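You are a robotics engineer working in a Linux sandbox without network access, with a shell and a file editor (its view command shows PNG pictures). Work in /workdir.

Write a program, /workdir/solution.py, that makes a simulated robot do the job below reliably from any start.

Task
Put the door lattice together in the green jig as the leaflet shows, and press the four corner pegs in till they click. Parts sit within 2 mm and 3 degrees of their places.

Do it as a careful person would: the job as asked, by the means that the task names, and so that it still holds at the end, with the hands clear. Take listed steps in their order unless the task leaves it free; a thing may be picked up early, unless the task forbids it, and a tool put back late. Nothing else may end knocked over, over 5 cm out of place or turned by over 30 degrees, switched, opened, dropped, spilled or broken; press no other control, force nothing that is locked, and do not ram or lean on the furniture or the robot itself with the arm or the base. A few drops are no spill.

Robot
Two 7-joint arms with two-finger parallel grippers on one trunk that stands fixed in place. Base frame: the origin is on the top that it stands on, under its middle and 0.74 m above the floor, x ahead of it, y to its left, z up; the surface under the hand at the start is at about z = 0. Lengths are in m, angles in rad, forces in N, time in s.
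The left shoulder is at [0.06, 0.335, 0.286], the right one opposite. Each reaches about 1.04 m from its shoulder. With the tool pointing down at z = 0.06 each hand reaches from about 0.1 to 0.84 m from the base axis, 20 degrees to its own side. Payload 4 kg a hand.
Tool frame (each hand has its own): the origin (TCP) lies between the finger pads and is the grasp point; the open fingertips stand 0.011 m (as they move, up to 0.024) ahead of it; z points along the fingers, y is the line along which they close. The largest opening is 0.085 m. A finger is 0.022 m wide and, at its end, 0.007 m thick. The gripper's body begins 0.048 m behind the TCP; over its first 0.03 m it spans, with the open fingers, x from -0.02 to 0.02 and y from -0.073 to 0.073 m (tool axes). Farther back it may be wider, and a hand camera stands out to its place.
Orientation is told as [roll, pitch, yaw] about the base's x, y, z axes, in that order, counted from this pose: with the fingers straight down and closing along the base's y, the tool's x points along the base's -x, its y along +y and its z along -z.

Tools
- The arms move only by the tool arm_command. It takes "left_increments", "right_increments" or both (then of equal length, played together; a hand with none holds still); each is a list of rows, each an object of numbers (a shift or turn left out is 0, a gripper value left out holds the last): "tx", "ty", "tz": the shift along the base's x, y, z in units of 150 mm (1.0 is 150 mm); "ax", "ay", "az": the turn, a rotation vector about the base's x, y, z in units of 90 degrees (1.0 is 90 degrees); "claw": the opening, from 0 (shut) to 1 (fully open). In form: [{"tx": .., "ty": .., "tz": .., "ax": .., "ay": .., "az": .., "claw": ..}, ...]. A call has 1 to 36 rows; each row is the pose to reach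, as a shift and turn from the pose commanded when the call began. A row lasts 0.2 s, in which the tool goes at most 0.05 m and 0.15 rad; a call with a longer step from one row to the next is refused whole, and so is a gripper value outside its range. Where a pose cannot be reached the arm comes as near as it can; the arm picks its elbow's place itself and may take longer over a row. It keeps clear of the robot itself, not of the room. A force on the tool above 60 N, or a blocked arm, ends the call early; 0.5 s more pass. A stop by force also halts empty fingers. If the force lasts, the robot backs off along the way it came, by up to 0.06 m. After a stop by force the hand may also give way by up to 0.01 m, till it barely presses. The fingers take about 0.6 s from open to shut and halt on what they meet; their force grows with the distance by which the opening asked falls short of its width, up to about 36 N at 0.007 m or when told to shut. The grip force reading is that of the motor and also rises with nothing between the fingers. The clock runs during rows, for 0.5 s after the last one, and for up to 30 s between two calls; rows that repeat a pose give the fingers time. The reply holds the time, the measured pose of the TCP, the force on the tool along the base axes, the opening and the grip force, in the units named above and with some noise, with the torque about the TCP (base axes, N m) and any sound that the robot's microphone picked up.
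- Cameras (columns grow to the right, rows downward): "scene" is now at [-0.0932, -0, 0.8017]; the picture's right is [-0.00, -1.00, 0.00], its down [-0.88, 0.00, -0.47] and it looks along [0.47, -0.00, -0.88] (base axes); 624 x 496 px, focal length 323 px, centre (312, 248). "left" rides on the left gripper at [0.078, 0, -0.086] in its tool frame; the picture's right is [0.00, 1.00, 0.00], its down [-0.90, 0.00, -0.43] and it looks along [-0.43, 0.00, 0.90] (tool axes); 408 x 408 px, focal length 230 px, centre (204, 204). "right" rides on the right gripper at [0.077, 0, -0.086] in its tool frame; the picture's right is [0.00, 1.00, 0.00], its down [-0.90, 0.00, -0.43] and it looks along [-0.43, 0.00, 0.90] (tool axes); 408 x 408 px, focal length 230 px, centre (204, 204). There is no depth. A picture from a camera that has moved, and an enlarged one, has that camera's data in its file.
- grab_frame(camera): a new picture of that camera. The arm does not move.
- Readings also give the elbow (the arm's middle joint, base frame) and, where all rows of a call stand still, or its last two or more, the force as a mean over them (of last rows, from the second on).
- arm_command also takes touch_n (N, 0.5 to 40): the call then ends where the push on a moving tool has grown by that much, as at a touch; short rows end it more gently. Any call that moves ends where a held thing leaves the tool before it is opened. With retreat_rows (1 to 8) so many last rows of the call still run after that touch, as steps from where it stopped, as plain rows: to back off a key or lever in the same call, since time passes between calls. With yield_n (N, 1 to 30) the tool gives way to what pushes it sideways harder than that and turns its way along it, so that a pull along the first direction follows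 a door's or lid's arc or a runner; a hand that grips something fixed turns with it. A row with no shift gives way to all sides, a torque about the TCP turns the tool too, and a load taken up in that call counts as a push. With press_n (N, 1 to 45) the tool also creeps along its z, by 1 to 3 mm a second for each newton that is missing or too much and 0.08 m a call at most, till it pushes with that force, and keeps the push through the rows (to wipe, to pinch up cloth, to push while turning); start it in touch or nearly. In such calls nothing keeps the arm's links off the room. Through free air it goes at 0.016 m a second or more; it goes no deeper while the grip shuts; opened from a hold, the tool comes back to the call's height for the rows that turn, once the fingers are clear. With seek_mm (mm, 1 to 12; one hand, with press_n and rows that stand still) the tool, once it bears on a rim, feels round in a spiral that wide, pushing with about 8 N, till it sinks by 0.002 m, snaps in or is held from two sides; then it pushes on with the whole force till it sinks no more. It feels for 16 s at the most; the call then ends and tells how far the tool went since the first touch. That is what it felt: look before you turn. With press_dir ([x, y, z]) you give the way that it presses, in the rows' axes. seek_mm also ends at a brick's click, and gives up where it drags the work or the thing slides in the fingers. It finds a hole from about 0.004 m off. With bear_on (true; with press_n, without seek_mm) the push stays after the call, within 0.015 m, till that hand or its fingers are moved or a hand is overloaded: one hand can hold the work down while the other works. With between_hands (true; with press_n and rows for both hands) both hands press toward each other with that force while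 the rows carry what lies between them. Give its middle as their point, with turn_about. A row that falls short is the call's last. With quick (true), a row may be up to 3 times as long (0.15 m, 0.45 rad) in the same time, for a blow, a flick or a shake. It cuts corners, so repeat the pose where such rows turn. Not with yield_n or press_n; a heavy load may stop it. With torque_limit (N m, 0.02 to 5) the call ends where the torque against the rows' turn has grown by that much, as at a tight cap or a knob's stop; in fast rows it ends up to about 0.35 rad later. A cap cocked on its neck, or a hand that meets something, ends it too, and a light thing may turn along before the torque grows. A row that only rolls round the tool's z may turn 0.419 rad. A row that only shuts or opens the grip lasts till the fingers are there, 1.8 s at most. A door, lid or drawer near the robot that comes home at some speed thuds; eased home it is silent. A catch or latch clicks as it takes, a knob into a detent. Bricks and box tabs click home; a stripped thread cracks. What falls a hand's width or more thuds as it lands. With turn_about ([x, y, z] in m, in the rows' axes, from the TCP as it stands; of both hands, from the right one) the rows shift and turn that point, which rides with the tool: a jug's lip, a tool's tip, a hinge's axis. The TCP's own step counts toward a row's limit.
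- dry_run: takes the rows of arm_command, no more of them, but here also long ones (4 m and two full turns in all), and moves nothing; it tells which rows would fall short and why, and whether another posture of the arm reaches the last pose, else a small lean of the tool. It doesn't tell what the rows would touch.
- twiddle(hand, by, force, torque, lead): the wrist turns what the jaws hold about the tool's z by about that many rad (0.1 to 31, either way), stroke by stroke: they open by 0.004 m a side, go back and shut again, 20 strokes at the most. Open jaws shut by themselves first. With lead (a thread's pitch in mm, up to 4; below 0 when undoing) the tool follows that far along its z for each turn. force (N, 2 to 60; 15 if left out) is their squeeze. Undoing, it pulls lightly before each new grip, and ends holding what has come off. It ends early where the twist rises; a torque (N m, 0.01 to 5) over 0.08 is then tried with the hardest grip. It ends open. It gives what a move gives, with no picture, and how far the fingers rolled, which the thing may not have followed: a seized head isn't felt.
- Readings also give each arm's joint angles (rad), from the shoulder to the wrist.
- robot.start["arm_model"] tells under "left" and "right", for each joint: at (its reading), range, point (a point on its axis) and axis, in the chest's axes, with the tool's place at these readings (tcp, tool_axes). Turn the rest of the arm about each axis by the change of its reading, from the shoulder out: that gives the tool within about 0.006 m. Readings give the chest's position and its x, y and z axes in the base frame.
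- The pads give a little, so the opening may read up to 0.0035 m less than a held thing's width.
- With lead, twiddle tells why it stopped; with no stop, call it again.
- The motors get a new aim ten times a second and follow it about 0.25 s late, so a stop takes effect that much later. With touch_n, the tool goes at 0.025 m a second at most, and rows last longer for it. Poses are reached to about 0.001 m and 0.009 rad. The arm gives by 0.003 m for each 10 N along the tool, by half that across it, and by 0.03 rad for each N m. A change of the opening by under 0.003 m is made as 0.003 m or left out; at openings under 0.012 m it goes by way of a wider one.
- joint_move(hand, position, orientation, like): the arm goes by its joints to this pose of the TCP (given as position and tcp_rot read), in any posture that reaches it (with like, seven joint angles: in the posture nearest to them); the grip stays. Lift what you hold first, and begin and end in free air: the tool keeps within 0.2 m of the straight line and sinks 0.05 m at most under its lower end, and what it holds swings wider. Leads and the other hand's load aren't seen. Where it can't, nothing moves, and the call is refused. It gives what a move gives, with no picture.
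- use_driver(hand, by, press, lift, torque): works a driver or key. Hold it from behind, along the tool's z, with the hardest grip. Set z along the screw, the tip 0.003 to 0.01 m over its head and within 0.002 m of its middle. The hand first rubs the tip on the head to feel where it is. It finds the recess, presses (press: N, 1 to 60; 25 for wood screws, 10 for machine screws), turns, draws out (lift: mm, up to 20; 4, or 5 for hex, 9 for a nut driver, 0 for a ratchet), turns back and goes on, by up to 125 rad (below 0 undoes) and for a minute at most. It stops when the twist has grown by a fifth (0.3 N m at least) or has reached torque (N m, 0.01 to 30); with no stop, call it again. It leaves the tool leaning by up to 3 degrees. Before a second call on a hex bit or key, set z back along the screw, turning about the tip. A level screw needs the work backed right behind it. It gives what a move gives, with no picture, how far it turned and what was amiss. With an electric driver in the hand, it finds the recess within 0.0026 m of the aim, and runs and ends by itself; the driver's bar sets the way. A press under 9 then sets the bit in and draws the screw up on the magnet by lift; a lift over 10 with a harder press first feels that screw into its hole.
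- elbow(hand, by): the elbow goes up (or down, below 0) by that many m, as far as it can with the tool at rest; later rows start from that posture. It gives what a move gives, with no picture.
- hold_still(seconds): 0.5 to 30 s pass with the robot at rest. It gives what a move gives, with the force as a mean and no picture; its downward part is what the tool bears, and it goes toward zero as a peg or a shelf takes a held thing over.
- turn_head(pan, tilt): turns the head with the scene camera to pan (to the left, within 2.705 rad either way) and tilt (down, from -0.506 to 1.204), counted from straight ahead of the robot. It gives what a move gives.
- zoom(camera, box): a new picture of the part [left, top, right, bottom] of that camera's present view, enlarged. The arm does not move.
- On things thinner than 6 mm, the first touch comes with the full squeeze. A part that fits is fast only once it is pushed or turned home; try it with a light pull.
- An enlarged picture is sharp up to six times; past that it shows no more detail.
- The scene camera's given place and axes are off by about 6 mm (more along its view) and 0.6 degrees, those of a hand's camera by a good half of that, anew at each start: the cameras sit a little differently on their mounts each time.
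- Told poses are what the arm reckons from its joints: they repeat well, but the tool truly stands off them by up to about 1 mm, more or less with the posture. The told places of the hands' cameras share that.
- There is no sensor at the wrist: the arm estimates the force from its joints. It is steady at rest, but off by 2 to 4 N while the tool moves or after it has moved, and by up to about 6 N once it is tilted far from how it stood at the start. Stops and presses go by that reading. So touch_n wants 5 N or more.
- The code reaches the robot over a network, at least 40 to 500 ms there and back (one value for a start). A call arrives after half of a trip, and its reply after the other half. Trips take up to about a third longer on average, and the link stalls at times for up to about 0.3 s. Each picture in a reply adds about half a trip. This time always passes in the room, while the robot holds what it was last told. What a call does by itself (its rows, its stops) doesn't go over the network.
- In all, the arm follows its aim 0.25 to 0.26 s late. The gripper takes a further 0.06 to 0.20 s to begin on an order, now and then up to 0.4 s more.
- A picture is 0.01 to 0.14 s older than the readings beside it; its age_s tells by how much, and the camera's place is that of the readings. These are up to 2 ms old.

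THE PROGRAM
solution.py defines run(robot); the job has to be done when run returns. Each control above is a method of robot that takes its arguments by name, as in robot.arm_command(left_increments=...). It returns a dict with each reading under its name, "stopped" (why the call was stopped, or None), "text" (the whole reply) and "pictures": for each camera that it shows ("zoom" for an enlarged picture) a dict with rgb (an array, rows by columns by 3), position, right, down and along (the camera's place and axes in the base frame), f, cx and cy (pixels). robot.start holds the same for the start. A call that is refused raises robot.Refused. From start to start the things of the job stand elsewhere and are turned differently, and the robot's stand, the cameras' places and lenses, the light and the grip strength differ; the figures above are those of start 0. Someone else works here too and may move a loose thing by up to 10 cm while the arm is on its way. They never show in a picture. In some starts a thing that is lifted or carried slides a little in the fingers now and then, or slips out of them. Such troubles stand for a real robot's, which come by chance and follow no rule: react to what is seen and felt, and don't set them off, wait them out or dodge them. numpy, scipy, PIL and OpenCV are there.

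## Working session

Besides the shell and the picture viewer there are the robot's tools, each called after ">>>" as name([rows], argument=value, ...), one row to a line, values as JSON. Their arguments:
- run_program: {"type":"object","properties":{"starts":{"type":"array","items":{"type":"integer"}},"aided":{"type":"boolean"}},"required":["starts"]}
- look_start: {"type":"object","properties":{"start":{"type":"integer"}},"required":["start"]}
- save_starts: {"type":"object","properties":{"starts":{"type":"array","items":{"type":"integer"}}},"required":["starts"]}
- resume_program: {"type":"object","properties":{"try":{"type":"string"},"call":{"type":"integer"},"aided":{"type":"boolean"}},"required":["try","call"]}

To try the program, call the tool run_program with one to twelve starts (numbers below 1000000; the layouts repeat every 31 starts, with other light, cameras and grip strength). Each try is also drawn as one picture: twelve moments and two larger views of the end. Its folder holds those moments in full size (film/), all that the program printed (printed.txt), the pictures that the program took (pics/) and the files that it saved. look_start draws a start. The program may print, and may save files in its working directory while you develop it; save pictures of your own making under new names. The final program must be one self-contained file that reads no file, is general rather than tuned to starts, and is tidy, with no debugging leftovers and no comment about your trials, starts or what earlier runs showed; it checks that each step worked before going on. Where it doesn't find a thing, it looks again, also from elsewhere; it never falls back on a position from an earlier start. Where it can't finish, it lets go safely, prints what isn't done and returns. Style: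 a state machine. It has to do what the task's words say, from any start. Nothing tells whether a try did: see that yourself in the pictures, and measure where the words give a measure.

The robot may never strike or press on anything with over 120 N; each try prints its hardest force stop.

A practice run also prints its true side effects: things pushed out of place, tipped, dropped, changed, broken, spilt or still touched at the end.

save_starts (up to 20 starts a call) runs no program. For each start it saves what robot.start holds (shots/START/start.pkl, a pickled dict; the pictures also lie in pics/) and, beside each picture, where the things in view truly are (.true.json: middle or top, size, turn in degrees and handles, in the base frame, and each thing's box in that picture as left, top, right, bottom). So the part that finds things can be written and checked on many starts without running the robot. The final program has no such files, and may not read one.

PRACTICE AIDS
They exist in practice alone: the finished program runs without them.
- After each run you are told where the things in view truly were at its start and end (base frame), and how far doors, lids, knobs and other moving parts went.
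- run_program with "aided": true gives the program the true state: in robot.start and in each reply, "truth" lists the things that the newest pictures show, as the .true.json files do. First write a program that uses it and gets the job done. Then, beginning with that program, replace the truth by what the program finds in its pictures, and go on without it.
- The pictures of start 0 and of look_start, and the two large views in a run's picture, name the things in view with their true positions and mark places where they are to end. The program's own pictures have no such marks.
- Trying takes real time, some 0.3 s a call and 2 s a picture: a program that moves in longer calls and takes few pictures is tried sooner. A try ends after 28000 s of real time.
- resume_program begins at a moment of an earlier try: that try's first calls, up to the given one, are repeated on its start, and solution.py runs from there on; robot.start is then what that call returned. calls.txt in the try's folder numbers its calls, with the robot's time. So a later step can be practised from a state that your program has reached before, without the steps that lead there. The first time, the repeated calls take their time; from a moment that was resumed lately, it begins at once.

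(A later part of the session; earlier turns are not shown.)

```bash
cd /workdir && cat src/e_arm.py
```

```text
# ---------------------------------------------------------------- arms

TOOL_DOWN = np.diag([-1.0, 1.0, -1.0])
FULL_GAP = 85.3 * MM
UPPER_ARM, FOREARM, WRIST_TO_TCP = 0.4208, 0.3144, 0.3095


class Trouble(Exception):
    """A step cannot be done as things stand. spots are where a part may now lie astray."""

    def __init__(self, text, spots=()):
        super().__init__(text)
        self.spots = list(spots)


def stance(xyz, yaw, tilt=0.0, roll=0.0):
    """A tool pose. The camera is on the side behind the yaw; a tilt above 0 raises it over the fingers."""
    T = pose(xyz)
    T[:3, :3] = Rotation.from_euler("xyz", [roll, tilt, yaw]).as_matrix() @ TOOL_DOWN
    return T


def angles_of(tool):
    """Yaw, tilt and roll of a tool pose."""
    return Rotation.from_matrix(tool[:3, :3] @ TOOL_DOWN).as_euler("xyz")[::-1]


def apart(a, b):
    """How far two poses are apart, counting a turn as the shift that it makes 0.1 m from the axis."""
    return max(np.linalg.norm(a[:3, 3] - b[:3, 3]), 0.1 * np.linalg.norm(a[:3, :3] - b[:3, :3]) / math.sqrt(2))


def eased(count):
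    t = np.arange(1, count + 1) / count
    return 0.5 * t + 0.25 * (1 - np.cos(math.pi * t))


def straight(start, goal, step, turn_step=0.11):
    """Poses on the straight way from start to goal, starting and ending gently."""
    shift, turn = goal[:3, 3] - start[:3, 3], turn_of(goal @ inverse(start))
    count = int(max(np.linalg.norm(shift) / step, np.linalg.norm(turn) / turn_step)) + 1
    out = []
    for t in eased(count):
        T = pose(turn=turn * t) @ start
        T[:3, 3] = start[:3, 3] + shift * t
        out.append(T)
    return out


class Arm:
    """One arm: where it can reach, and its moves."""

    def __init__(self, rig, name):
        self.rig, self.name = rig, name
        self.side = 1 if name == "left" else -1
        model = rig.robot.start["arm_model"][name]
        self.limits = np.array(model["range"])
        self.shoulder = np.array(rig.readings["chest position"]) + [*model["point"][0][:2], 0]
        self.parking = stance(self.shoulder + [0.04, self.side * 0.325, -0.025], math.pi)
        self.camera = Camera()
        self.lens = View(rig.robot.start["pictures"][name], self.camera)
        self.mount = inverse(self.tool) @ self.lens.told
        self.held, self.mishaps, self.holds = None, [], []

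    def read(self, what):
        return self.rig.readings[f"{self.name}_{what}"]

    @property
    def tool(self):
        roll, tilt, yaw = self.read("tcp_rot")
        return stance(self.read("position"), yaw, tilt, roll)

    @property
    def gap(self):
        return self.read("finger_gap")

    @property
    def cramped(self):
        """Whether a joint stands at an end of its range."""
        return np.abs(self.limits - np.array(self.read("joint angles"))[:, None]).min() < 0.08

    def posture(self, tool):
        """With the elbow up: the wrist's distance from the shoulder, and the last three joints' angles."""
        along = tool[:3, 2]
        to_wrist = tool[:3, 3] - WRIST_TO_TCP * along - self.shoulder
        span = np.linalg.norm(to_wrist)
        normal = unit(np.cross(UP, to_wrist))
        cos = np.clip((span ** 2 + FOREARM ** 2 - UPPER_ARM ** 2) / (2 * span * FOREARM), -1, 1)
        forearm = (cos * to_wrist + math.sqrt(1 - cos ** 2) * np.cross(normal, to_wrist)) / span
        hinge = unit(np.cross(forearm, along))
        swing = math.atan2(np.cross(normal, hinge) @ forearm, normal @ hinge)
        twist = math.atan2(np.cross(-hinge, tool[:3, 1]) @ along, -hinge @ tool[:3, 1])
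        return span, swing, math.acos(np.clip(forearm @ along, -1, 1)), twist

    def joints(self, tool):
        """The seven joint angles for a pose, with the elbow up."""
        span, swing, bend, twist = self.posture(tool)
        x, y, z = tool[:3, 3] - WRIST_TO_TCP * tool[:3, 2] - self.shoulder
        lift = math.acos(np.clip((span ** 2 + UPPER_ARM ** 2 - FOREARM ** 2) / (2 * span * UPPER_ARM), -1, 1))
        fold = math.acos(np.clip((span ** 2 - UPPER_ARM ** 2 - FOREARM ** 2) / (2 * UPPER_ARM * FOREARM), -1, 1))
        return [-self.side * math.atan2(y, x), math.atan2(math.hypot(x, y), z) - lift, 0.0, fold,
                self.side * swing, bend, self.side * twist]

    def repose(self, goal):
        """Go to a pose in free air by the joints, ending with the elbow up; failing that, on an arc."""
        try:
            self.rig.call("joint_move", hand=self.name, position=[float(v) for v in goal[:3, 3]],
                          orientation=[float(v) for v in angles_of(goal)[::-1]], like=self.joints(goal))
        except self.rig.robot.Refused:
            self.play(self.swing(self.tool, goal, 0.035))

    def unwind(self):
        """Rise above the leaflet, and there take up the posture with the elbow up afresh."""
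        self.rise(max(0.0, 0.32 - self.tool[2, 3]))
        self.repose(self.tool)

    def straighten(self):
        """Bring the elbow back up where it has wandered aside, and the shoulder back where it has turned over."""
        tool = self.tool
        if abs(self.read("joint angles")[2]) > 0.6:
            before = self.read("joint angles")  #DEV
            with contextlib.suppress(self.rig.robot.Refused):
                self.rig.call("elbow", hand=self.name, by=0.2)
            log('   elbow', self.name, np.array(before), np.array(self.read("joint angles")))  #DEV
        if abs(self.read("joint angles")[2]) > 1.8:
            self.unwind()
            self.line(tool)
            log('   unwound', self.name, np.array(self.read("joint angles")))  #DEV

    def strain(self, tool):
        """0 for an easy pose; it grows near the joints' limits, the robot's body and past mishaps, up to inf."""
        span, swing, bend, twist = self.posture(tool)
        x, y, _ = tool[:3, 3] - WRIST_TO_TCP * tool[:3, 2] - self.shoulder
        inward = -self.side * math.atan2(y, x)
        from_twin = math.hypot(x, y + 2 * self.shoulder[1])
        # With a tilted hand the elbow swings out: that needs more room, and takes over some of the last joint's turn.
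        least_span, most_twist = 0.305 + 0.05 * tool[2, 2], 3.0 + 0.25 * tool[2, 2]
        spare = min((span - least_span) / 0.05, (0.715 - span) / 0.06, (bend - 0.2) / 0.3, (1.95 - bend) / 0.3,
                    (2.0 - abs(swing)) / 0.8, (most_twist - abs(twist)) / 0.6, (1.3 - inward) / 0.4,
                    (from_twin - 0.2) / 0.1)
        if spare < 0:
            return math.inf
        return max(0.0, 1 - spare) ** 2 + 2 * sum(apart(tool, T) < 0.02 for T in self.mishaps)

    def effort(self, tool):
        """The strain of working at a pose, to which the hand comes from above."""
        return max(self.strain(tool), self.strain(shifted(tool, 0.06 * UP)))

    def swing(self, start, goal, step):
        """Poses from start to goal on an arc round the shoulder, turning the way that the wrist allows."""
        def polar(T):
            x, y, z = T[:3, 3] - [*self.shoulder[:2], 0]
            return np.array([math.hypot(x, y), math.atan2(y, x), z, *angles_of(T)])

        def between(a, b):
            length = max(np.linalg.norm([b[0] - a[0], (b[1] - a[1]) * max(a[0], b[0]), b[2] - a[2]]) / step,
                         np.abs(b[3:] - a[3:]).sum() / 0.11)
            return [stance((self.shoulder[0] + r * math.cos(az), self.shoulder[1] + r * math.sin(az), z), *turns)
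                    for r, az, z, *turns in a + np.outer(eased(int(length) + 1), b - a)]

        def jump(poses):
            twists = [self.posture(T)[3] for T in [start] + poses]
            return np.abs(np.diff(twists)).max()

        a, b = polar(start), polar(goal)
        b[3] = a[3] + wrap(b[3] - a[3])
        short_way = between(a, b)
        if jump(short_way) < 2.5:
            return short_way
        b[3] -= math.copysign(2 * math.pi, b[3] - a[3])
        return min(short_way, between(a, b), key=jump)

    def sees(self, tool, points, gap):
        """Which points the camera would see from a tool pose."""
        points = carry(inverse(tool), points)
        seen = carry(inverse(self.mount @ self.camera.correction), points)
        inside = self.lens.shows(self.lens.pixels(seen), 12)
        return inside & (gripper_body(round(gap / MM)).strike(self.mount[:3, 3], points) > 1)

    def view(self, points=None):
        """A picture from the hand; with points, one that is enlarged round them."""
        box = None
        if points is not None:
            size = self.lens.size[0]
            uv = self.lens.pixels(carry(inverse(self.tool @ self.mount @ self.camera.correction), points))
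            half = np.clip(np.ptp(uv, axis=0).max() / 2 + 30, size / 6, size / 2)
            middle = np.clip((uv.min(axis=0) + uv.max(axis=0)) / 2, half, size - half)
            box = [*(middle - half), *(middle + half)]
        return self.rig.view(self.name, self.camera, box, [(gripper_body(round(self.gap / MM)), self.tool)])

    @property
    def load(self):
        """What the hand holds, as a list of things in the base frame."""
        return [self.held.seen_from(self.tool)] if self.held else []

    @property
    def upright_load(self):
        """The held thing as it would be turned with the hand straight down."""
        return self.held.seen_from(stance((0, 0, 0), 0))

    @property
    def outfit(self):
        """The hand and what it holds, as things that may be in the other hand's way."""
        return [Thing("hand", self.tool)] + self.load

    def play(self, poses, gap=None, **options):
        """Move through the poses. Returns why the move was stopped, or None."""
        base = self.tool
        while poses:
            rows = []
            for T in poses[:36]:
                turn = turn_of(T @ inverse(base))
                if np.linalg.norm(turn) > 2.9:
                    break
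                values = [*(T[:3, 3] - base[:3, 3]) / 0.15, *turn / (math.pi / 2)]
                rows.append(dict(zip(("tx", "ty", "tz", "ax", "ay", "az"), map(float, values))))
                if gap is not None:
                    rows[-1]["claw"] = float(np.clip(gap / FULL_GAP, 0, 1))
            before = self.load
            stopped = self.rig.call("arm_command", **{f"{self.name}_increments": rows}, **options)["stopped"]
            if self.held and self.gap < 2.5 * MM:
                last_seen, self.held = (self.load + before if stopped else before + self.load), None
                raise Trouble(f"a {NAMES[last_seen[0].kind]} slipped out of the fingers",
                              [thing.middle for thing in last_seen])
            if stopped:
                return stopped
            base, poses = poses[len(rows) - 1], poses[len(rows):]
        return None

    def line(self, goal, step=0.02, gap=None, **options):
        return self.play(straight(self.tool, goal, step) + [goal], gap, **options)

    def grip(self, gap):
        return self.play([self.tool] * 2, gap)

    def rise(self, by, gap=None):
        return self.line(shifted(self.tool, UP * by), gap=gap)

    def miss(self, goal):
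        """How far the hand is from a pose, where height and lean count little."""
        shift, turn = goal[:3, 3] - self.tool[:3, 3], turn_of(goal @ inverse(self.tool))
        return max(np.linalg.norm(shift * [1, 1, 0.3]), np.linalg.norm(turn * [0.03, 0.03, 0.1]))

    def settle(self, goal, within=0.25 * MM):
        """Go to a pose close by, and correct what is left."""
        for slack in np.array([0, 0, 0.15, 0.3, 0.5]) * MM:
            if self.miss(goal) > within + slack and self.line(goal, 0.01):
                raise Trouble("the hand met something")
        if self.miss(goal) > 2 * MM:
            self.mishaps.append(goal)
            raise Trouble("the hand does not reach its pose")

    def back_off(self, by):
        return self.line(self.tool @ pose((0, 0, -by)))

    def lower(self, goal, force, step=0.005):
        """Go down to a pose till that force is met (None: the arm's limit). Returns how far the hand stays above."""
        poses = straight(self.tool, goal, step) + [goal]
        stopped = self.play(poses, touch_n=force) if force else self.play(poses + [goal] * 10)
        above = self.tool[2, 3] - goal[2, 3]
        if not stopped and above > 8 * MM:
            # Rows count from the pose last commanded, so the part of it that was not followed is taken back.
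            self.rise(above)
        return above

    def take(self, thing, width, opening):
        """Shut the fingers on a thing; open them again if they do not find its width."""
        self.grip(0)
        log('   grip', self.gap * 1000, self.read('grasp_force'), self.read('contact_force'))  #DEV
        if abs(self.gap - width + MM) < 3 * MM:
            self.held = thing.held_by(self.tool)
            self.holds.append(self.held.middle)
        else:
            self.grip(opening)
        return self.held is not None

    def let_go(self, gap):
        self.held = None
        self.grip(gap)


class Rig:
    """The robot: its latest readings, its arms and its cameras."""

    def __init__(self, robot):
        self.robot, self.readings = robot, dict(robot.start)
        self.arms = [Arm(self, name) for name in ("left", "right")]
        self.posts = [Thing("trunk", np.eye(4))] + [Thing("post", flat(*arm.shoulder[:2])) for arm in self.arms]
        self.camera, self.clicks = Camera(), 0

    def other(self, arm):
        return next(other for other in self.arms if other is not arm)

    def call(self, control, **arguments):
        reply = getattr(self.robot, control)(**arguments)
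        self.readings.update(reply)
        sounds = [line for line in reply["text"].split("\n") if line.startswith("heard")]
        self.clicks += any("snap" in sound or "click" in sound for sound in sounds)
        return reply

    def view(self, name, camera, box=None, blockers=()):
        if box is None:
            picture = self.robot.grab_frame(camera=name)["pictures"][name]
        else:
            picture = self.robot.zoom(camera=name, box=[float(v) for v in box])["pictures"]["zoom"]
        return View(picture, camera, [(post.body, post.pose) for post in self.posts] + list(blockers))

    def scene_views(self):
        """Enlarged pictures from the head that cover the table."""
        whole, views = self.view("scene", self.camera), []
        for xs in ((0.0, 0.34), (0.28, 0.66)):
            for ys in ((0.22, 0.68), (-0.24, 0.24), (-0.68, -0.22)):
                uv = np.clip(whole.project([(x, y, 0) for x in xs for y in ys]), 0, whole.size)
                if np.ptp(uv, axis=0).min() > 20:
                    views.append(self.view("scene", self.camera, [*uv.min(axis=0), *uv.max(axis=0)]))
        return views
```

```bash
cd /workdir && cat src/g_plan.py; cat src/z_dev.py
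```

```text
# ---------------------------------------------------------------- planning

FINGER_HALF = 11 * MM
RELEASE = 5 * MM
PASSING_PLAY = 16 * MM
PEG_START = 8 * MM
SHAFT_WIDTH = 6 * MM
# Ways to open round a thing: the play beside it and the least room to other things, in mm, and what that costs.
OPENINGS = ((6, 3, 0), (4, 3, 0.2), (3, 3, 0.5), (3, 2, 1.2), (2.5, 1, 2.5), (2, -0.5, 5))
# Ways to hold a peg: the hand's tilt in degrees, how far the peg is off the pads' middle in mm, and what that costs.
TILTS_ON_END = ((0, 4, 0), (-15, 4, 0), (50, -7, 2))
TILTS_ACROSS = ((-22.5, 0, 0), (-19, 0, 0.3), (-26, 0, 0.3), (0, 0, 0), (15, 0, 0.3), (60, -6, 0.2), (0, 7, 1),
                (0, -7, 1), (30, -4, 1.4), (45, -6, 1.4), (-38, 6, 1.4))
TILTS_END_TO_END = ((0, 0, 1.5), (0, 7, 2), (0, -7, 2), (24, -6, 2.4), (-24, 6, 2.4), (-38, 6, 2.7), (45, -6, 2.7),
                    (60, -6, 3))


@dataclass
class Grasp:
    """A tool pose on a thing, the thing's width between the fingers, and how awkward the grasp is."""
    tool: np.ndarray
    width: float
    cost: float


@dataclass
class Errand:
    """An arm takes a thing with a grasp, for a place in the jig or, with None, for somewhere else."""
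    arm: Arm
    thing: Thing
    grasp: Grasp
    opening: float
    room: float
    cost: float
    place: Thing = None


def pinch(point, yaw, tilt, width, room, aside=0.0):
    """The tool pose that holds a point between the pads, aside of their middle, and reaches room below it."""
    depth = (room - FINGER_HALF * abs(math.sin(tilt)) - aside * math.sin(tilt)) / math.cos(tilt)
    return stance(point, yaw, tilt) @ pose((-aside, 0, depth - tip_reach(width)))


def bar_grasps(bar, up=None):
    """Grasps across a bar, from the face that is up."""
    up = bar.upward if up is None else up
    width, height = (np.ptp(bar.corners @ axis) for axis in (np.cross(up, bar.pose[:3, 0]), up))
    for axis in (bar.pose[:3, 0], -bar.pose[:3, 0]):
        frame = pose(bar.middle)
        frame[:3, :3] = np.stack([axis, np.cross(up, axis), up], axis=1)
        for offset in np.arange(-96, 97, 6) * MM:
            if abs(offset) < bar.body.high[0] - 0.03:
                for tilt in (0, 15, -15, 30, -25):
                    tool = pinch((-offset, 0, height / 2 - 6 * MM), 0, tilt * DEG, width, min(7 * MM, height - 8 * MM))
                    yield Grasp(frame @ tool, width, (offset / 0.07) ** 2 + abs(tilt) / 30)


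def peg_grasps(peg):
    """Grasps across a peg's head, across its shaft, and from end to end. Steep ones reach in under the shoulders."""
    head, axis = carry(peg.pose, (0, 0, PEG_HEAD / 2 * MM)), peg.pose[:3, 2]
    width, length = 2 * PEG_RADIUS * MM, (PEG_HEAD + PEG_SHAFT) * MM
    room = head[2] - peg.corners[:, 2].min() - 0.8 * MM
    if peg.on_end:
        for yaw, (tilt, aside, cost) in itertools.product(np.arange(0, 360, 30) * DEG, TILTS_ON_END):
            yield Grasp(pinch(head, yaw, tilt * DEG, width, min(room, 5 * MM), aside * MM), width, cost)
            if axis[2] < 0:
                shaft = carry(peg.pose, (0, 0, -0.01))
                yield Grasp(pinch(shaft, yaw, tilt * DEG, SHAFT_WIDTH, 7 * MM), SHAFT_WIDTH, 1.0 + cost)
        return
    for yaw in math.atan2(-axis[1], -axis[0]) + np.array([0, math.pi]):
        for tilt, aside, cost in TILTS_ACROSS:
            yield Grasp(pinch(head, yaw, tilt * DEG, width, room, aside * MM), width, cost)
        shaft = carry(peg.pose, (0, 0, -FINGER_HALF - 2 * MM))
        yield Grasp(pinch(shaft, yaw, 0, SHAFT_WIDTH, room), SHAFT_WIDTH, 1.2)
        for (tilt, aside, cost), askew in itertools.product(TILTS_END_TO_END, (0, 12, -12, 24, -24)):
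            tool = pinch(peg.spine().mean(axis=0), yaw + (90 + askew) * DEG, tilt * DEG, length, room, aside * MM)
            yield Grasp(tool, length, cost + abs(askew) / 30)


def hand_room(tool, gap, things):
    """The least distance from the hand to the things and to the table, which the fingers may touch."""
    points = gripper_points(round(gap / MM))
    placed = carry(tool, points)
    return min(clearance(placed, things), (placed[:, 2] + 8 * MM * (points[:, 2] > -0.04)).min())


def best_goal(arm, start, held, gap, goals, things, limit=math.inf):
    """Of the goals for a held thing, the easiest one at which the hand has room to let go: (cost, goal or None)."""
    twist, tools = arm.posture(start)[3], [(goal @ inverse(held.pose), goal) for goal in goals]
    options = [(arm.effort(tool) + 0.05 * abs(arm.posture(tool)[3] - twist), tool, goal)
               for tool, goal in tools if tool[2, 2] < -0.2]
    for cost, tool, goal in sorted(options, key=lambda option: option[0]):
        if cost < limit and hand_room(tool, gap + RELEASE, things) > (0.3 if held.kind == "peg" else 1.5) * MM:
            return cost, goal
    return math.inf, None


def room_to_take(bench, thing, tool, opening):
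    """The room that the open hand has round a loose thing. The fingers may touch what the thing lies on."""
    above_plate = thing.corners[:, 2].min() > (PLATE_TOP - 1.5) * MM
    others = [other for other in bench.everything if other is not thing and not (above_plate and other.kind == "plate")]
    return hand_room(tool, opening, others)


def drawback(arm, bar, grasp):
    """The cost of a hold from which the camera sees the bar's ends badly, or which has been tried in vain."""
    ends = sorted(bar.spine(4 * MM, 2), key=lambda end: end @ grasp.tool[:3, 0])
    far, near = arm.sees(grasp.tool, ends, grasp.width)
    repeats = sum(math.dist(bar.held_by(grasp.tool).middle, earlier) < 0.02 for earlier in arm.holds)
    return (0.0 if near else 0.6 if far else math.inf) + 0.7 * repeats


def best_errand(bench, arms, thing, goals, place=None, limit=math.inf):
    """The easiest way, cheaper than the limit, to bring a loose thing to one of the goals, or None."""
    others, best = [other for other in bench.everything if other is not thing], None
    for grasp in sorted((peg_grasps if thing.kind == "peg" else bar_grasps)(thing), key=lambda grasp: grasp.cost):
        for arm in arms:
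            cost = grasp.cost + (arm.effort(grasp.tool) if grasp.cost < limit else 0)
            if cost < limit and place and thing.kind in BARS:
                cost += drawback(arm, thing, grasp)
            for play, room, extra in OPENINGS:
                opening = grasp.width + 2 * play * MM
                if cost + extra < limit and room_to_take(bench, thing, grasp.tool, opening) > room * MM:
                    held = thing.held_by(grasp.tool)
                    more, goal = best_goal(arm, grasp.tool, held, grasp.width, goals, others, limit - cost - extra)
                    if goal is not None:
                        limit = cost + extra + more
                        best = Errand(arm, thing, grasp, opening, room * MM, limit, place)
                    break
    return best


def goals_in_jig(place):
    """The poses, in the jig, at which a part may be let go of for a place."""
    if place.kind == "peg":
        start = shifted(place.pose, UP * (PEG_SHAFT * MM - PEG_START))
        return [start @ flat(0, 0, 0, yaw) for yaw in np.arange(0, 360, 10) * DEG]
    return [place.pose @ flat(0, 0, 0, yaw) for yaw in (0, math.pi)]


def right_way_up(thing, place):
    return thing.kind == "peg" or thing.pose[2, 2] * place.pose[2, 2] > 0.7


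def errand_into(bench, arms, thing, places, limit=math.inf):
    """The easiest way to put a loose thing straight into one of the places, or None."""
    best = None
    for place in places:
        if thing.kind == place.kind and right_way_up(thing, place):
            goals = [bench.jig @ goal for goal in goals_in_jig(place)]
            best = best_errand(bench, arms, thing, goals, place, best.cost if best else limit) or best
    return best


def free_poses(bench, thing, lying):
    """Poses for a thing on free spots of the table, on both sides of the jig, turned in steps from the pose given."""
    lying = flat(0, 0, 0, -heading(lying)) @ shifted(lying, -lying[:3, 3] * [1, 1, 0])
    others, goals = [other for other in bench.everything if other is not thing], []
    spots = [(x, y) for x in np.arange(0.19, 0.52, 0.03) for y in np.arange(-0.56, 0.57, 0.02)]
    homes = [bench.jig[:2, 3] + [0.03, side * 0.22] for side in (1, -1)]
    if thing.kind == "peg":
        homes += [(0.3, 0.3), (0.3, -0.3)]
    for room in (0.05, 0.035, 0.025):
        for home, yaw in itertools.product(homes, np.arange(0, 360, 45) * DEG):
            nearest = sorted(spots, key=lambda spot: math.dist(spot, home))[:220]
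            laid = (Thing(thing.kind, flat(*spot, 0, yaw) @ lying) for spot in nearest)
            goals += itertools.islice((part.pose for part in laid if clearance(part.spine(), others, 0.06) > room), 1)
        if len(goals) >= 8:
            break
    return goals


def goals_on_table(bench, thing):
    """Free poses on the table for a thing that keeps its side up; a peg on end leans over."""
    if thing.kind != "peg":
        return free_poses(bench, thing, laid_flat(thing).pose)
    lean = (62 if thing.pose[2, 2] > 0 else 242) if thing.on_end else 90
    return free_poses(bench, thing, resting("peg", 0, 0, 0, (0, lean * DEG, 0)).pose)


def handy_goals(bench, arms, thing, places):
    """Those free poses on the table from which a thing can easily go on into one of the places."""
    rest = copy.copy(bench)
    rest.loose = [other for other in bench.loose if other is not thing]
    return [goal for goal in goals_on_table(bench, thing)
            if errand_into(rest, arms, laid_flat(Thing(thing.kind, goal)), places, 2.0)]


def facing(arm):
    """The direction, half up and half to an arm's side, from which its hand comes when a bar is passed over."""
    return unit(np.array([0, arm.side, 1.0]))


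def goals_to_pass(bench, giver, bar, place):
    """Poses in the air at which a bar shows the other hand a face that is nearer to the one that belongs up."""
    level = laid_flat(bar)
    roll = math.atan2(level.pose[2, 1], level.pose[2, 2])
    height = max(thing.corners[:, 2].max() for thing in bench.built + bench.loose) + 0.06
    goals = []
    for x, side, yaw in itertools.product((0.41, 0.38), (1, -1), (0, math.pi)):
        aslant = pose((x, bench.jig[1, 3] + side * 0.23, height), (-giver.side * 45 * DEG, 0, 0))
        goal = aslant @ flat(0, 0, 0, yaw) @ pose(turn=(roll, 0, 0))
        nearer = place.pose[2, 2] * goal[:3, 2] @ facing(giver.rig.other(giver)) > -0.5
        if nearer and clearance(Thing(bar.kind, goal).spine(), bench.walls) > 0.018:
            goals.append(goal)
    return goals


def grasp_to_take_over(taker, bar, giver_tool, walls):
    """The easiest grasp on a bar that the other hand holds out, or None."""
    up = max((sign * axis for axis in bar.pose[:3, 1:3].T for sign in (1, -1)), key=lambda axis: axis @ facing(taker))
    things = walls + [Thing("hand", giver_tool)]
    grasps = [(grasp.cost + taker.strain(grasp.tool), grasp) for grasp in bar_grasps(bar, up)]
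    return next((grasp for cost, grasp in sorted(grasps, key=lambda pair: pair[0])
                 if cost < math.inf and hand_room(grasp.tool, grasp.width + PASSING_PLAY, things) > 0.012), None)


def route(arm, goal, bench):
    """Poses that take the hand and what it holds up, over the work and down to the goal, clear of the walls."""
    shape = gripper_points(round(arm.gap / MM))
    shape = np.vstack([shape[::3]] + ([arm.held.corners, arm.held.spine()] if arm.held else []))
    floor = max(thing.corners[:, 2].max() for thing in bench.built + bench.loose) + 0.02
    start, walls = arm.tool, bench.walls + arm.rig.other(arm).outfit
    need = min(0.015, *(clearance(carry(T, shape), walls) - 3 * MM for T in (start, goal)))

    def raised(T, extra):
        return shifted(T, UP * max(0.0, floor + extra - carry(T, shape)[:, 2].min()))

    def at(spot, T):
        return shifted(T, [*(spot[:2] - T[:2, 3]), 0])

    def upright(T):
        return stance(T[:3, 3], angles_of(T)[0])

    hubs = [bench.jig[:3, 3] + [0, arm.side * y, 0] for y in (0.0, -0.1, 0.15)] + [np.array([0.42, arm.side * 0.1, 0])]
    for extra, first, last in itertools.product((0, 0.05, 0.12), ([], [upright(start)]), ([], [upright(goal)])):
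        near, far = (first or [start])[0], (last or [goal])[0]
        by_hubs = [[at(hub, near), at(hub, far)] for hub in hubs]
        for vias in [[], [at(goal[:3, 3], near)], [at(start[:3, 3], far)]] + by_hubs:
            keys = [raised(T, extra) for T in (start, *first, *vias, *last, goal)]
            poses = [T for a, b in zip(keys, keys[1:]) for T in arm.swing(a, b, 0.035)]
            easy = [arm.strain(T) < math.inf for T in poses]
            if not easy[-1] or easy != sorted(easy):
                continue
            points = np.vstack([carry(T, shape) for T in poses])
            if points[:, 2].min() > floor - 0.012 and clearance(points, walls) > need:
                up = straight(start, keys[0], 0.025) if keys[0][2, 3] > start[2, 3] + MM else []
                down = straight(keys[-1], goal, 0.025) if keys[-1][2, 3] > goal[2, 3] + MM else []
                return up + poses + down + [goal]
    return None


def vantages(arm, points, offsets, yaw, walls):
    """Tool poses, best first, from which the camera sees the points, standing about one of the offsets from them."""
    middle, options = np.mean(points, axis=0), []
    for turn in (0, 30, -30, 60, -60, 90, -90, 135, -135, 180):
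        back = -flat(0, 0, 0, yaw + turn * DEG)[:3, 0]
        for tilt in (10, 25, -10):
            tool = stance((0, 0, 0), yaw + turn * DEG, tilt * DEG)
            for far in (1.0, 1.3):
                for offset in offsets:
                    eye = middle + far * (offset + back * offset[2] * math.tan((17 - tilt) * DEG))
                    T = shifted(tool, eye - tool[:3, :3] @ arm.mount[:3, 3])
                    options.append((arm.strain(T) + abs(turn) / 60 + abs(tilt - 10) / 60 + 2 * (far - 1), T))
    for cost, tool in sorted(options, key=lambda option: option[0]):
        if cost < math.inf and arm.sees(tool, points, FULL_GAP).all() and hand_room(tool, FULL_GAP, walls) > 0.015:
            yield tool


import pickle, os
np.set_printoptions(precision=2, suppress=True, linewidth=200)
_LOG = None
def log(*a):
    global _LOG
    if _LOG is None: _LOG = open('log.txt', 'w')
    print(*a, file=_LOG, flush=True)
def show(view, things, name): pass
def desc(t):
    z = t.pose[2, 2]; st = 'U' if z > .7 else 'D' if z < -.7 else 'S'
    return f"{t.kind}{st}({t.middle[0]*1000:.0f},{t.middle[1]*1000:.0f},{t.middle[2]*1000:.0f} q{t.quality:.2f})"
class dev_wrap:
    def __init__(self, robot):
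        self._r = robot; self.start = robot.start; self.Refused = robot.Refused; self._n = 0
        self._f = open('replies.pkl', 'wb'); self._put('start', {}, dict(robot.start))
    def _put(self, name, kw, rep):
        rep = dict(rep)
        if rep.get('pictures'): rep['pictures'] = {k: {a: b for a, b in p.items() if a != 'rgb'} for k, p in rep['pictures'].items()}
        pickle.dump((name, kw, rep), self._f); self._f.flush()
    def __getattr__(self, name):
        def call(**kw):
            self._n += 1
            rep = getattr(self._r, name)(**kw); self._put(name, kw, rep)
            if name in ('grab_frame', 'zoom'): log('   pic', self._n, name)
            elif rep.get('stopped') or 'sound' in rep.get('text', '') or 'heard' in rep.get('text', ''): log('   call', self._n, name, '|', rep.get('stopped'), '|', [l for l in rep['text'].split('\n') if not l.startswith(('left_', 'right_', 'chest', 'head', 't:'))])
            return rep
        return call
RESUME = None
def save_state(job):
    b = job.bench; allp = [p for s in b.steps for p in s]
    pickle.dump(dict(jig=b.calibrated, walls=[(t.kind, t.pose) for t in b.walls], loose=[(t.kind, t.pose) for t in b.loose], filled=[allp.index(p) for p in b.filled],
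        cams=[(c.correction, c.table_colour) for c in (job.rig.camera, job.rig.arms[0].camera, job.rig.arms[1].camera)], readings={k: v for k, v in job.rig.readings.items() if k != 'pictures'}),
        open('state%d.pkl' % job.rig.robot._n, 'wb'))
    log('   saved', job.rig.robot._n)
def load_state(job):
    if not RESUME: return None
    d = pickle.load(open(RESUME, 'rb')); b = job.bench = Bench(d['jig'], [Thing(*t) for t in d['walls']])
    allp = [p for s in b.steps for p in s]; b.filled = [allp[i] for i in d['filled']]; b.loose = [Thing(*t) for t in d['loose']]
    for c, v in zip((job.rig.camera, job.rig.arms[0].camera, job.rig.arms[1].camera), d['cams']): c.correction, c.table_colour = v
    job.rig.call('hold_still', seconds=0.5)
    return job.survey
DROP_RATE = 0.0
DROP_KINDS = ('rail', 'dark', 'stile', 'pale', 'peg')
_drops = dict(rng=None, n=0)
def dev_drop(job, arm, poses):
    if not (DROP_RATE and arm.held and poses and len(poses) > 8 and arm.held.kind in DROP_KINDS): return
    if _drops['rng'] is None: _drops['rng'] = np.random.default_rng(int(job.rig.robot.start['left_position'][0] * 1e4) + int(job.rig.robot.start['right_position'][2] * 1e4))
    rng = _drops['rng']; u, v = rng.random(2)
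    if u > DROP_RATE / (1 + job.tries // 3): return
    k = int(3 + v * (min(len(poses), 30) - 4)); base = arm.tool; rows = []
    for i, T in enumerate(poses[:k + 2]):
        turn = turn_of(T @ inverse(base))
        if np.linalg.norm(turn) > 2.9: break
        rows.append(dict(zip(("tx", "ty", "tz", "ax", "ay", "az"), map(float, [*(T[:3, 3] - base[:3, 3]) / 0.15, *turn / (math.pi / 2)]))))
    rows[-3]['claw'] = float((arm.gap + 0.004 + 0.008 * rng.random()) / FULL_GAP)
    job.rig.call('arm_command', **{f'{arm.name}_increments': rows}); log('   DEVDROP', arm.held.kind, arm.load[0].middle * 1000)
    arm.grip(0); raise Trouble('dev drop kept')
```

```bash
cd /workdir && ls runs | tail -30; grep -l "does not go into its place" runs/*/printed.txt; cat t40.py | head -60
```

```text
017_start62
017_start63
017_start66
017_start68
017_start73
017_start76
018_start63
019_start100
019_start103
019_start105
019_start107
019_start108
019_start93
019_start96
019_start97
020_start104
020_start94
021_start16
021_start17
021_start18
021_start19
021_start20
022_start21
022_start22
022_start23
022_start24
022_start25
024_start24
024_start55
025_start21
runs/012_start12/printed.txt
runs/017_start62/printed.txt
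runs/020_start104/printed.txt
runs/022_start21/printed.txt
runs/022_start24/printed.txt
from t35 import *
S=load_sol('/workdir/solution.py'); np.set_printoptions(precision=2,suppress=True,linewidth=220); S.log=lambda *a:print(*a)
d,kind,n=sys.argv[1],sys.argv[2],int(sys.argv[3]); o=Old(S,d); b=o.bench; allp=[p for s in b.steps for p in s]; b.filled=allp[:n]; place=allp[n]
print('jig',o.jig[:3,3]*1000,S.heading(o.jig),[ (k,c.correction[:3,3]*1000,S.turn_of(c.correction)*1000) for k,c in o.cams.items()])
for name in sys.argv[4:]:
    f=d+'/pics/'+name+'.png'; side=name.split('_')[1]; v=o.view(f,side,12); T=o.tool(f)
    want=place.seen_from(b.jig); g=S.Thing(kind,S.shifted(want.pose,S.UP*(T[2,3]-0.043)))
    bar,res=S.refine(g,[v],b.built,[.004,.002,.002,.005,.01,.015],.006)
    b.locate_jig(v,[bar],1.0)
    print(name,'tool',T[:3,3]*1000,'bar in jig - place',(bar.seen_from(S.inverse(b.jig)).spine(0,2)-place.spine(0,2)).ravel()*1000,'q',res.support,res.doubt*1000,'held',bar.seen_from(S.inverse(T)).middle*1000)
```

```bash
cd /workdir && ls -la --time-style=full-iso runs | tail -8; for r in 024_start24 024_start55 025_start21; do echo == $r; ls runs/$r | head -20; cat runs/$r/printed.txt; done; ls -la --time-style=full-iso src solution.py old; diff <(cat src/[a-h]*.py | grep -v '#DEV') old/final_v1.py
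```

```text
drwxr-xr-x  4 agent agent 4096 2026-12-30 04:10:15.694816158 +0000 022_start21
drwxr-xr-x  4 agent agent 4096 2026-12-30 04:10:17.930816253 +0000 022_start22
drwxr-xr-x  4 agent agent 4096 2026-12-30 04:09:53.130815207 +0000 022_start23
drwxr-xr-x  4 agent agent 4096 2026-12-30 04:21:18.558844117 +0000 022_start24
drwxr-xr-x  4 agent agent 4096 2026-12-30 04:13:15.858823757 +0000 022_start25
drwxr-xr-x  4 agent agent 4096 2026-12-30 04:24:25.886852018 +0000 024_start24
drwxr-xr-x  4 agent agent 4096 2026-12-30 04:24:28.982852149 +0000 024_start55
drwxr-xr-x  4 agent agent 4096 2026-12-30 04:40:01.318891473 +0000 025_start21
== 024_start24
calls.txt
film
film.png
pics
printed.txt
solution.py
[]
== 024_start55
calls.txt
film
film.png
pics
printed.txt
solution.py
[]
== 025_start21
calls.txt
film
film.png
pics
printed.txt
solution.py
['t: 320.3', 'left_position: [0.375, 0.1222, 0.0508]', 'left_tcp_rot: [-0.003, 0.0, 3.138]', 'left_contact_force: [-0.4, -1.7, -0.3]', 'left_wrist_torque: [0.4, -0.06, 0.05]', 'left_finger_gap: 0.012', 'left_grasp_force: 39.3', 'left_joint angles: [0.461, 0.59, -0.168, 2.068, 0.202, 0.501, -0.777]', 'left_elbow: [0.2712, 0.2312, 0.636]', "left joints allow a turn about the tool's z of: [4.887, -3.665]", "stopped in row 5 (left hand): the force on the tool changed by as much as was asked; the commanded pose now lies on the row's line, as far along as the tool got"]
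-rw-r--r-- 1 agent agent 115458 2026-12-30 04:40:17.397765535 +0000 solution.py

old:
total 164
drwxr-xr-x 4 agent agent   4096 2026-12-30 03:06:53.887748056 +0000 .
drwxr-xr-x 8 agent agent   4096 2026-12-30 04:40:17.446892153 +0000 ..
-rw-r--r-- 1 agent agent   1778 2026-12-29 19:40:08.301525190 +0000 base_x.py
-rw-r--r-- 1 agent agent    268 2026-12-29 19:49:44.533803683 +0000 c_rig.py
-rw-r--r-- 1 agent agent 107088 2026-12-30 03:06:53.889953777 +0000 final_v1.py
-rw-r--r-- 1 agent agent   2785 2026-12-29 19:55:41.045440740 +0000 meas.pkl
-rw-r--r-- 1 agent agent   2795 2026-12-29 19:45:08.284402794 +0000 meas.py
-rw-r--r-- 1 agent agent   5542 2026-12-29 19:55:02.006877077 +0000 meas2.py
-rw-r--r-- 1 agent agent   2537 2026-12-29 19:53:32.319587728 +0000 meas3.py
-rw-r--r-- 1 agent agent    690 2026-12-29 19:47:54.637012349 +0000 ov.py
drwxr-xr-x 2 agent agent   4096 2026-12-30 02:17:20.706742692 +0000 src_before_tidy
drwxr-xr-x 2 agent agent   4096 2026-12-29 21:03:43.075688193 +0000 src_v2
-rw-r--r-- 1 agent agent    496 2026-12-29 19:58:42.316967035 +0000 t0.py
-rw-r--r-- 1 agent agent   1862 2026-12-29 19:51:19.738682539 +0000 x_collect.py

src:
total 132
drwxr-xr-x 2 agent agent  4096 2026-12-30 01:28:25.672909804 +0000 .
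drwxr-xr-x 8 agent agent  4096 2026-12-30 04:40:17.446892153 +0000 ..
-rw-r--r-- 1 agent agent  6172 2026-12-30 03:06:53.819193697 +0000 a_geom.py
-rw-r--r-- 1 agent agent  7572 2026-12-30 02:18:27.594338104 +0000 b_shapes.py
-rw-r--r-- 1 agent agent 12234 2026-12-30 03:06:53.819544647 +0000 c_vision.py
-rw-r--r-- 1 agent agent 18653 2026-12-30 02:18:27.595536515 +0000 d_detect.py
-rw-r--r-- 1 agent agent 14707 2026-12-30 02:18:27.596217635 +0000 e_arm.py
-rw-r--r-- 1 agent agent  6341 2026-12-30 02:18:27.596704736 +0000 f_bench.py
-rw-r--r-- 1 agent agent 14172 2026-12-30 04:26:47.422107256 +0000 g_plan.py
-rw-r--r-- 1 agent agent 32000 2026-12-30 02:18:52.181535840 +0000 h_job.py
-rw-r--r-- 1 agent agent  3607 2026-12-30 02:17:08.910957845 +0000 z_dev.py
1391,1396d1390
< # Ways to hold a peg: the hand's tilt in degrees, how far the peg is off the pads' middle in mm, and what that costs.
< TILTS_ON_END = ((0, 4, 0), (-15, 4, 0), (50, -7, 2))
< TILTS_ACROSS = ((-22.5, 0, 0), (-19, 0, 0.3), (-26, 0, 0.3), (0, 0, 0), (15, 0, 0.3), (60, -6, 0.2), (0, 7, 1),
<                 (0, -7, 1), (30, -4, 1.4), (45, -6, 1.4), (-38, 6, 1.4))
< TILTS_END_TO_END = ((0, 0, 1.5), (0, 7, 2), (0, -7, 2), (24, -6, 2.4), (-24, 6, 2.4), (-38, 6, 2.7), (45, -6, 2.7),
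<                     (60, -6, 3))
1440d1433
<     """Grasps across a peg's head, across its shaft, and from end to end. Steep ones reach in under the shoulders."""
1445,1446c1438,1439
<         for yaw, (tilt, aside, cost) in itertools.product(np.arange(0, 360, 30) * DEG, TILTS_ON_END):
<             yield Grasp(pinch(head, yaw, tilt * DEG, width, min(room, 5 * MM), aside * MM), width, cost)
---
>         for yaw, tilt in itertools.product(np.arange(0, 360, 30) * DEG, (0, -15 * DEG)):
>             yield Grasp(pinch(head, yaw, tilt, width, min(room, 5 * MM), 4 * MM), width, 0.0)
1448,1449c1441
<                 shaft = carry(peg.pose, (0, 0, -0.01))
<                 yield Grasp(pinch(shaft, yaw, tilt * DEG, SHAFT_WIDTH, 7 * MM), SHAFT_WIDTH, 1.0 + cost)
---
>                 yield Grasp(pinch(carry(peg.pose, (0, 0, -0.01)), yaw, tilt, SHAFT_WIDTH, 7 * MM), SHAFT_WIDTH, 1.0)
1452c1444,1445
<         for tilt, aside, cost in TILTS_ACROSS:
---
>         for tilt, aside, cost in ((-22.5, 0, 0.0), (-19, 0, 0.3), (-26, 0, 0.3), (0, 0, 0.0), (15, 0, 0.3),
>                                   (60, -6, 0.2), (0, 7, 1.0), (0, -7, 1.0)):
1454,1456c1447,1449
<         shaft = carry(peg.pose, (0, 0, -FINGER_HALF - 2 * MM))
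<         yield Grasp(pinch(shaft, yaw, 0, SHAFT_WIDTH, room), SHAFT_WIDTH, 1.2)
<         for (tilt, aside, cost), askew in itertools.product(TILTS_END_TO_END, (0, 12, -12, 24, -24)):
---
>         yield Grasp(pinch(carry(peg.pose, (0, 0, -FINGER_HALF - 2 * MM)), yaw, 0, SHAFT_WIDTH, room), SHAFT_WIDTH, 1.2)
>         end_to_end = ((0, 0), (0, 7), (0, -7), (24, -6), (-24, 6))
>         for (tilt, aside), askew in itertools.product(end_to_end, (0, 12, -12, 24, -24)):
1458c1451
<             yield Grasp(tool, length, cost + abs(askew) / 30)
---
>             yield Grasp(tool, length, 1.5 + abs(tilt) / 48 + abs(aside) / 14 + abs(askew) / 30)
```

```bash
cd /workdir && for r in 020_start104 017_start62 012_start12; do echo == $r; grep -B22 "does not go into its place" runs/$r/log.txt | cut -c1-200 | grep -v "pic \|call "; done; echo; cat runs/01[79]_*/log.txt runs/020*/log.txt | grep "   seat " | awk '{printf "%.0f\n",$2}' | sort -n | uniq -c
```

```text
== 020_start104
== 017_start62
   pre [-0.89 -0.02  0.   -0.    0.   -0.54] [0.2  0.12 0.   0.   0.   1.39] 1.00 126
   down -0.33378600360684657 0.6035186206689487 [2.0, 1.3, -2.7]
   grip 12.0 35.7 [2.2, 0.5, -2.6]
STATE carry t 274 tries 3
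   travel left [349.2  -11.41 106.65] [89.8  -0.21  0.09] 4 miss 0.7 None
   free [ 0.35  0.19  0.19 -0.32  0.08  2.26] [ 0.24  0.28  2.51  9.19 24.51  2.58] 1.00 68
   held [ 0.34  0.19  0.01 -0.09 -0.18  2.26] [0.16 0.28 0.39 4.89 4.65 2.56] 1.00 68
   jig [ 0.04  0.44  0.07 -0.16 -0.12  3.58] [0.18 0.09 0.26 1.75 1.72 1.06] 0.96 160
STATE seat t 275 tries 3
   free [ 0.02  0.05 -0.08  0.48  8.11  1.25] [ 0.26  0.29  2.51  9.16 24.45  2.67] 0.99 70
   held [-0.02  0.   -0.07  0.07  1.18  1.8 ] [0.16 0.28 0.39 4.89 4.66 2.64] 0.99 69
   jig [ 0.21  0.11 -0.01 -0.02 -0.01 -0.03] [0.13 0.06 0.11 0.48 0.49 0.76] 0.94 181
   seat 5.3234193471768 [0.12 0.21 5.32] [1.4, 1.9, -1.5] [0.08, 0.33, 0.15]
   seat 5.123419347176801 [ 0.22 -0.19  5.12] [0.7, 0.8, -2.2] [0.01, 0.26, -0.02]
   seat 4.923419347176802 [ 0.62 -0.09  4.92] [0.5, -0.4, -3.5] [-0.04, 0.07, 0.09]
   seat 4.8234193471768 [ 0.62 -0.19  4.82] [-0.4, -0.3, -1.6] [0.06, 0.17, -0.01]
TROUBLE a long lattice bar does not go into its place
== 012_start12
   pre [ 0.41 -1.27  0.   -0.   -0.   -2.04] [0.3  0.19 0.   0.   0.   2.07] 0.91 117
   down -0.44291293598036974 0.4602007796485452 [0.8, -0.9, 1.8]
   grip 12.0 26.3 [1.1, -0.8, 2.2]
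STATE carry t 174 tries 2
   travel left [349.56   9.61 106.66] [90.36  0.11 -0.11] 22 miss 0.8 None
   free [ 0.95 -0.34 -0.23 -2.03 -0.82 -7.2 ] [ 0.36  0.27  2.39  9.47 26.39  2.56] 0.77 96
   held [ 1.53 -0.32 -0.01 -0.46  0.14 -7.69] [0.34 0.24 0.38 4.92 4.65 2.31] 0.81 99
   jig [ 1.35 -1.19 -0.23 -0.22 -0.15  1.96] [0.17 0.09 0.23 1.64 1.68 0.98] 0.96 160
STATE seat t 179 tries 2
   free [ 0.84 -0.26 -0.08 -1.36 -7.98 -4.98] [ 0.31  0.27  2.41  9.46 26.9   2.58] 0.87 99
   held [ 1.31 -0.15 -0.01 -0.43  0.22 -6.58] [0.3  0.24 0.38 4.92 4.62 2.29] 0.81 101
   jig [ 0.07  0.32 -0.03  0.01 -0.01 -0.09] [0.13 0.07 0.12 0.49 0.49 0.83] 0.95 131
   seat 4.421964390857058 [-0.02 -0.64  4.42] [0.7, 0.2, 0.5] [-0.02, -0.04, 0.01]
   seat 4.421964390857058 [ 0.38 -1.34  4.42] [-0.1, -1.3, 1.6] [0.12, -0.09, 0.0]
   seat 4.3219643908570555 [ 0.78 -0.94  4.32] [0.7, -1.3, -0.1] [0.22, -0.04, -0.12]
   seat 4.3219643908570555 [ 0.58 -1.04  4.32] [-0.6, -1.1, 2.0] [0.21, -0.27, -0.11]
TROUBLE a long lattice bar does not go into its place

     20 -1
     83 -0
     41 0
     10 1
      4 5
      1 7
      1 8
      1 9grep: runs/020_start104/log.txt: No such file or directory
cat: 'runs/020*/log.txt': No such file or directory
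```

```bash
cd /workdir && cat src/b_shapes.py | sed -n 1,110p
```

```text
# ---------------------------------------------------------------- the things of the job

WIDE, THIN, HEIGHT = 19.8, 11.8, 18.0
PLATE_TOP = 12.0
WIDE_NOTCH, THIN_NOTCH = 20.7, 12.7
PEG_RADIUS, PEG_HEAD, PEG_SHAFT = 7.0, 11.0, 16.0


def notched_bar(length, width, above, below, holes, colour):
    """A bar along x about its middle; above and below list its half-lap notches as (place, width)."""
    solids = []
    for notches, z, chamfer in ((above, (0, HEIGHT / 2), dict(top=1)), (below, (-HEIGHT / 2, 0), dict(bottom=1))):
        ends = [-length / 2, *(at + side * size / 2 for at, size in sorted(notches) for side in (-1, 1)), length / 2]
        solids += [box(x, (-width / 2, width / 2), z, **chamfer) for x in zip(ends[::2], ends[1::2])]
    return Body(solids, holes, colour)


def cradles():
    solids, z = [], (PLATE_TOP, PLATE_TOP + 8)
    for end in (-1, 1):
        for y, half in ((-88, 10.4), (0, 6.4), (88, 10.4)):
            solids.append(box((end * 140.6, end * 152.3), (y - half - 8, y + half + 8), z, top=2.2))
            solids += [box((end * 130.6, end * 140.6), (y + s * half, y + s * (half + 8)), z, top=2.2) for s in (-1, 1)]
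    return Body(solids, colour="pale")


def tip_reach(gap):
    """How far the fingertips stand ahead of the TCP at an opening."""
    return math.sqrt(0.05715 ** 2 - (gap / 2 - 0.005) ** 2) - 0.0325


def gripper_boxes(gap):
    """Spans in mm, in the tool frame, that enclose the fingers, their links and the palm."""
    half, tip = gap / 2 / MM, tip_reach(gap) / MM
    spans = [((-22, 22), (-45, 45), (-80, -48)),
             ((-38, 38), (-45, 45), (-84, -80)),
             ((-53, 53), (-53, 53), (-150, -84))]
    for s in (-1, 1):
        spans += [((-11, 11), (s * half, s * (half + 7.5)), (tip - 38, tip)),
                  ((-8, 8), (s * half, s * (half + 13)), (tip - 38, tip - 11)),
                  ((-15, 15), (s * half, s * (half + 28)), (tip - 50, tip - 30)),
                  ((-20, 20), (s * max(half - 20, min(half, 8)), s * max(half + 31, 62)), (-80, tip - 48))]
    return spans


WRIST_BOXES = [((55, 100), (-48, 48), (-115, -70)), ((-48, 48), (-48, 48), (-350, -150))]
LONG_NOTCHES = [(s * x, size) for s in (-1, 1) for x, size in ((24, THIN_NOTCH), (72, THIN_NOTCH), (118, WIDE_NOTCH))]
SHORT_ABOVE = [(-44, THIN_NOTCH), (44, THIN_NOTCH)]
SHORT_BELOW = [(-88, WIDE_NOTCH), (0, THIN_NOTCH), (88, WIDE_NOTCH)]

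# A peg's origin is under its head, and its z runs from the tip to the head.
SHAPES = {
    "rail": notched_bar(280, WIDE, LONG_NOTCHES, [], [(x, 0, 0, 3.3) for x in (-118, 118)], "red"),
    "dark": notched_bar(280, THIN, LONG_NOTCHES, [], [], "dark"),
    "stile": notched_bar(220, WIDE, SHORT_ABOVE, SHORT_BELOW, [(x, 0, HEIGHT / 2, 3.3) for x in (-88, 88)], "red"),
    "pale": notched_bar(220, THIN, SHORT_ABOVE, SHORT_BELOW, [], "pale"),
    "peg": Body([turned([(0, 7.1), (PEG_HEAD - 1.5, 7.1), (PEG_HEAD, 5.6)]),
                 turned([(-PEG_SHAFT, 1.7), (3 - PEG_SHAFT, 3.05), (0, 3.05)])], colour="pale"),
    "block": Body([box((-76, 76), (-22, 22), (-11, 11))], [(x, 0, 11, 3.8) for x in (-57, -19, 19, 57)], "brown"),
    "plate": Body([box((-158, 158), (-122, 122), (0, PLATE_TOP), top=0.6)], colour="green"),
    "cradles": cradles(),
    "leaflet": Body([Solid([[(front, -215, z), (200, -215, z), (200, 215, z), (front, 215, z)]
                            for z, front in ((0, -4), (255, 161))])]),
    "post": Body([turned([(0, 50), (330, 50)])]),
    "hand": Body([box(*spans) for spans in gripper_boxes(0.02) + WRIST_BOXES]),
    "trunk": Body([box((-50, 50), (-50, 50), (0, 20)), box((-35, 35), (-26, 26), (20, 320))]),
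}
BARS = ("rail", "dark", "stile", "pale")
NAMES = dict(rail="long frame rail", dark="long lattice bar", stile="short frame stile", pale="short lattice bar",
             peg="corner peg")


@dataclass(eq=False)
class Thing:
    """Something with a shape and a pose."""
    kind: str
    pose: np.ndarray
    quality: float = 1.0

    @property
    def body(self):
        return SHAPES[self.kind]

    @property
    def middle(self):
        return self.pose[:3, 3]

    @property
    def corners(self):
        return carry(self.pose, self.body.corners)

    @property
    def upward(self):
        """Of the thing's own axes and their opposites, the one that points up most."""
        axis = self.pose[:3, np.argmax(np.abs(self.pose[2, :3]))]
        return axis * np.sign(axis[2])

    @property
    def aloft(self):
        """Whether the thing is held up by something other than the table."""
        return self.corners[:, 2].max() - np.ptp(self.corners @ self.upward) > 3 * MM

    @property
    def on_end(self):
        return self.kind == "peg" and abs(self.pose[2, 2]) > 0.7

    def held_by(self, tool):
        """The thing in a tool's frame. A peg on end, being round, is taken to face the tool."""
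```

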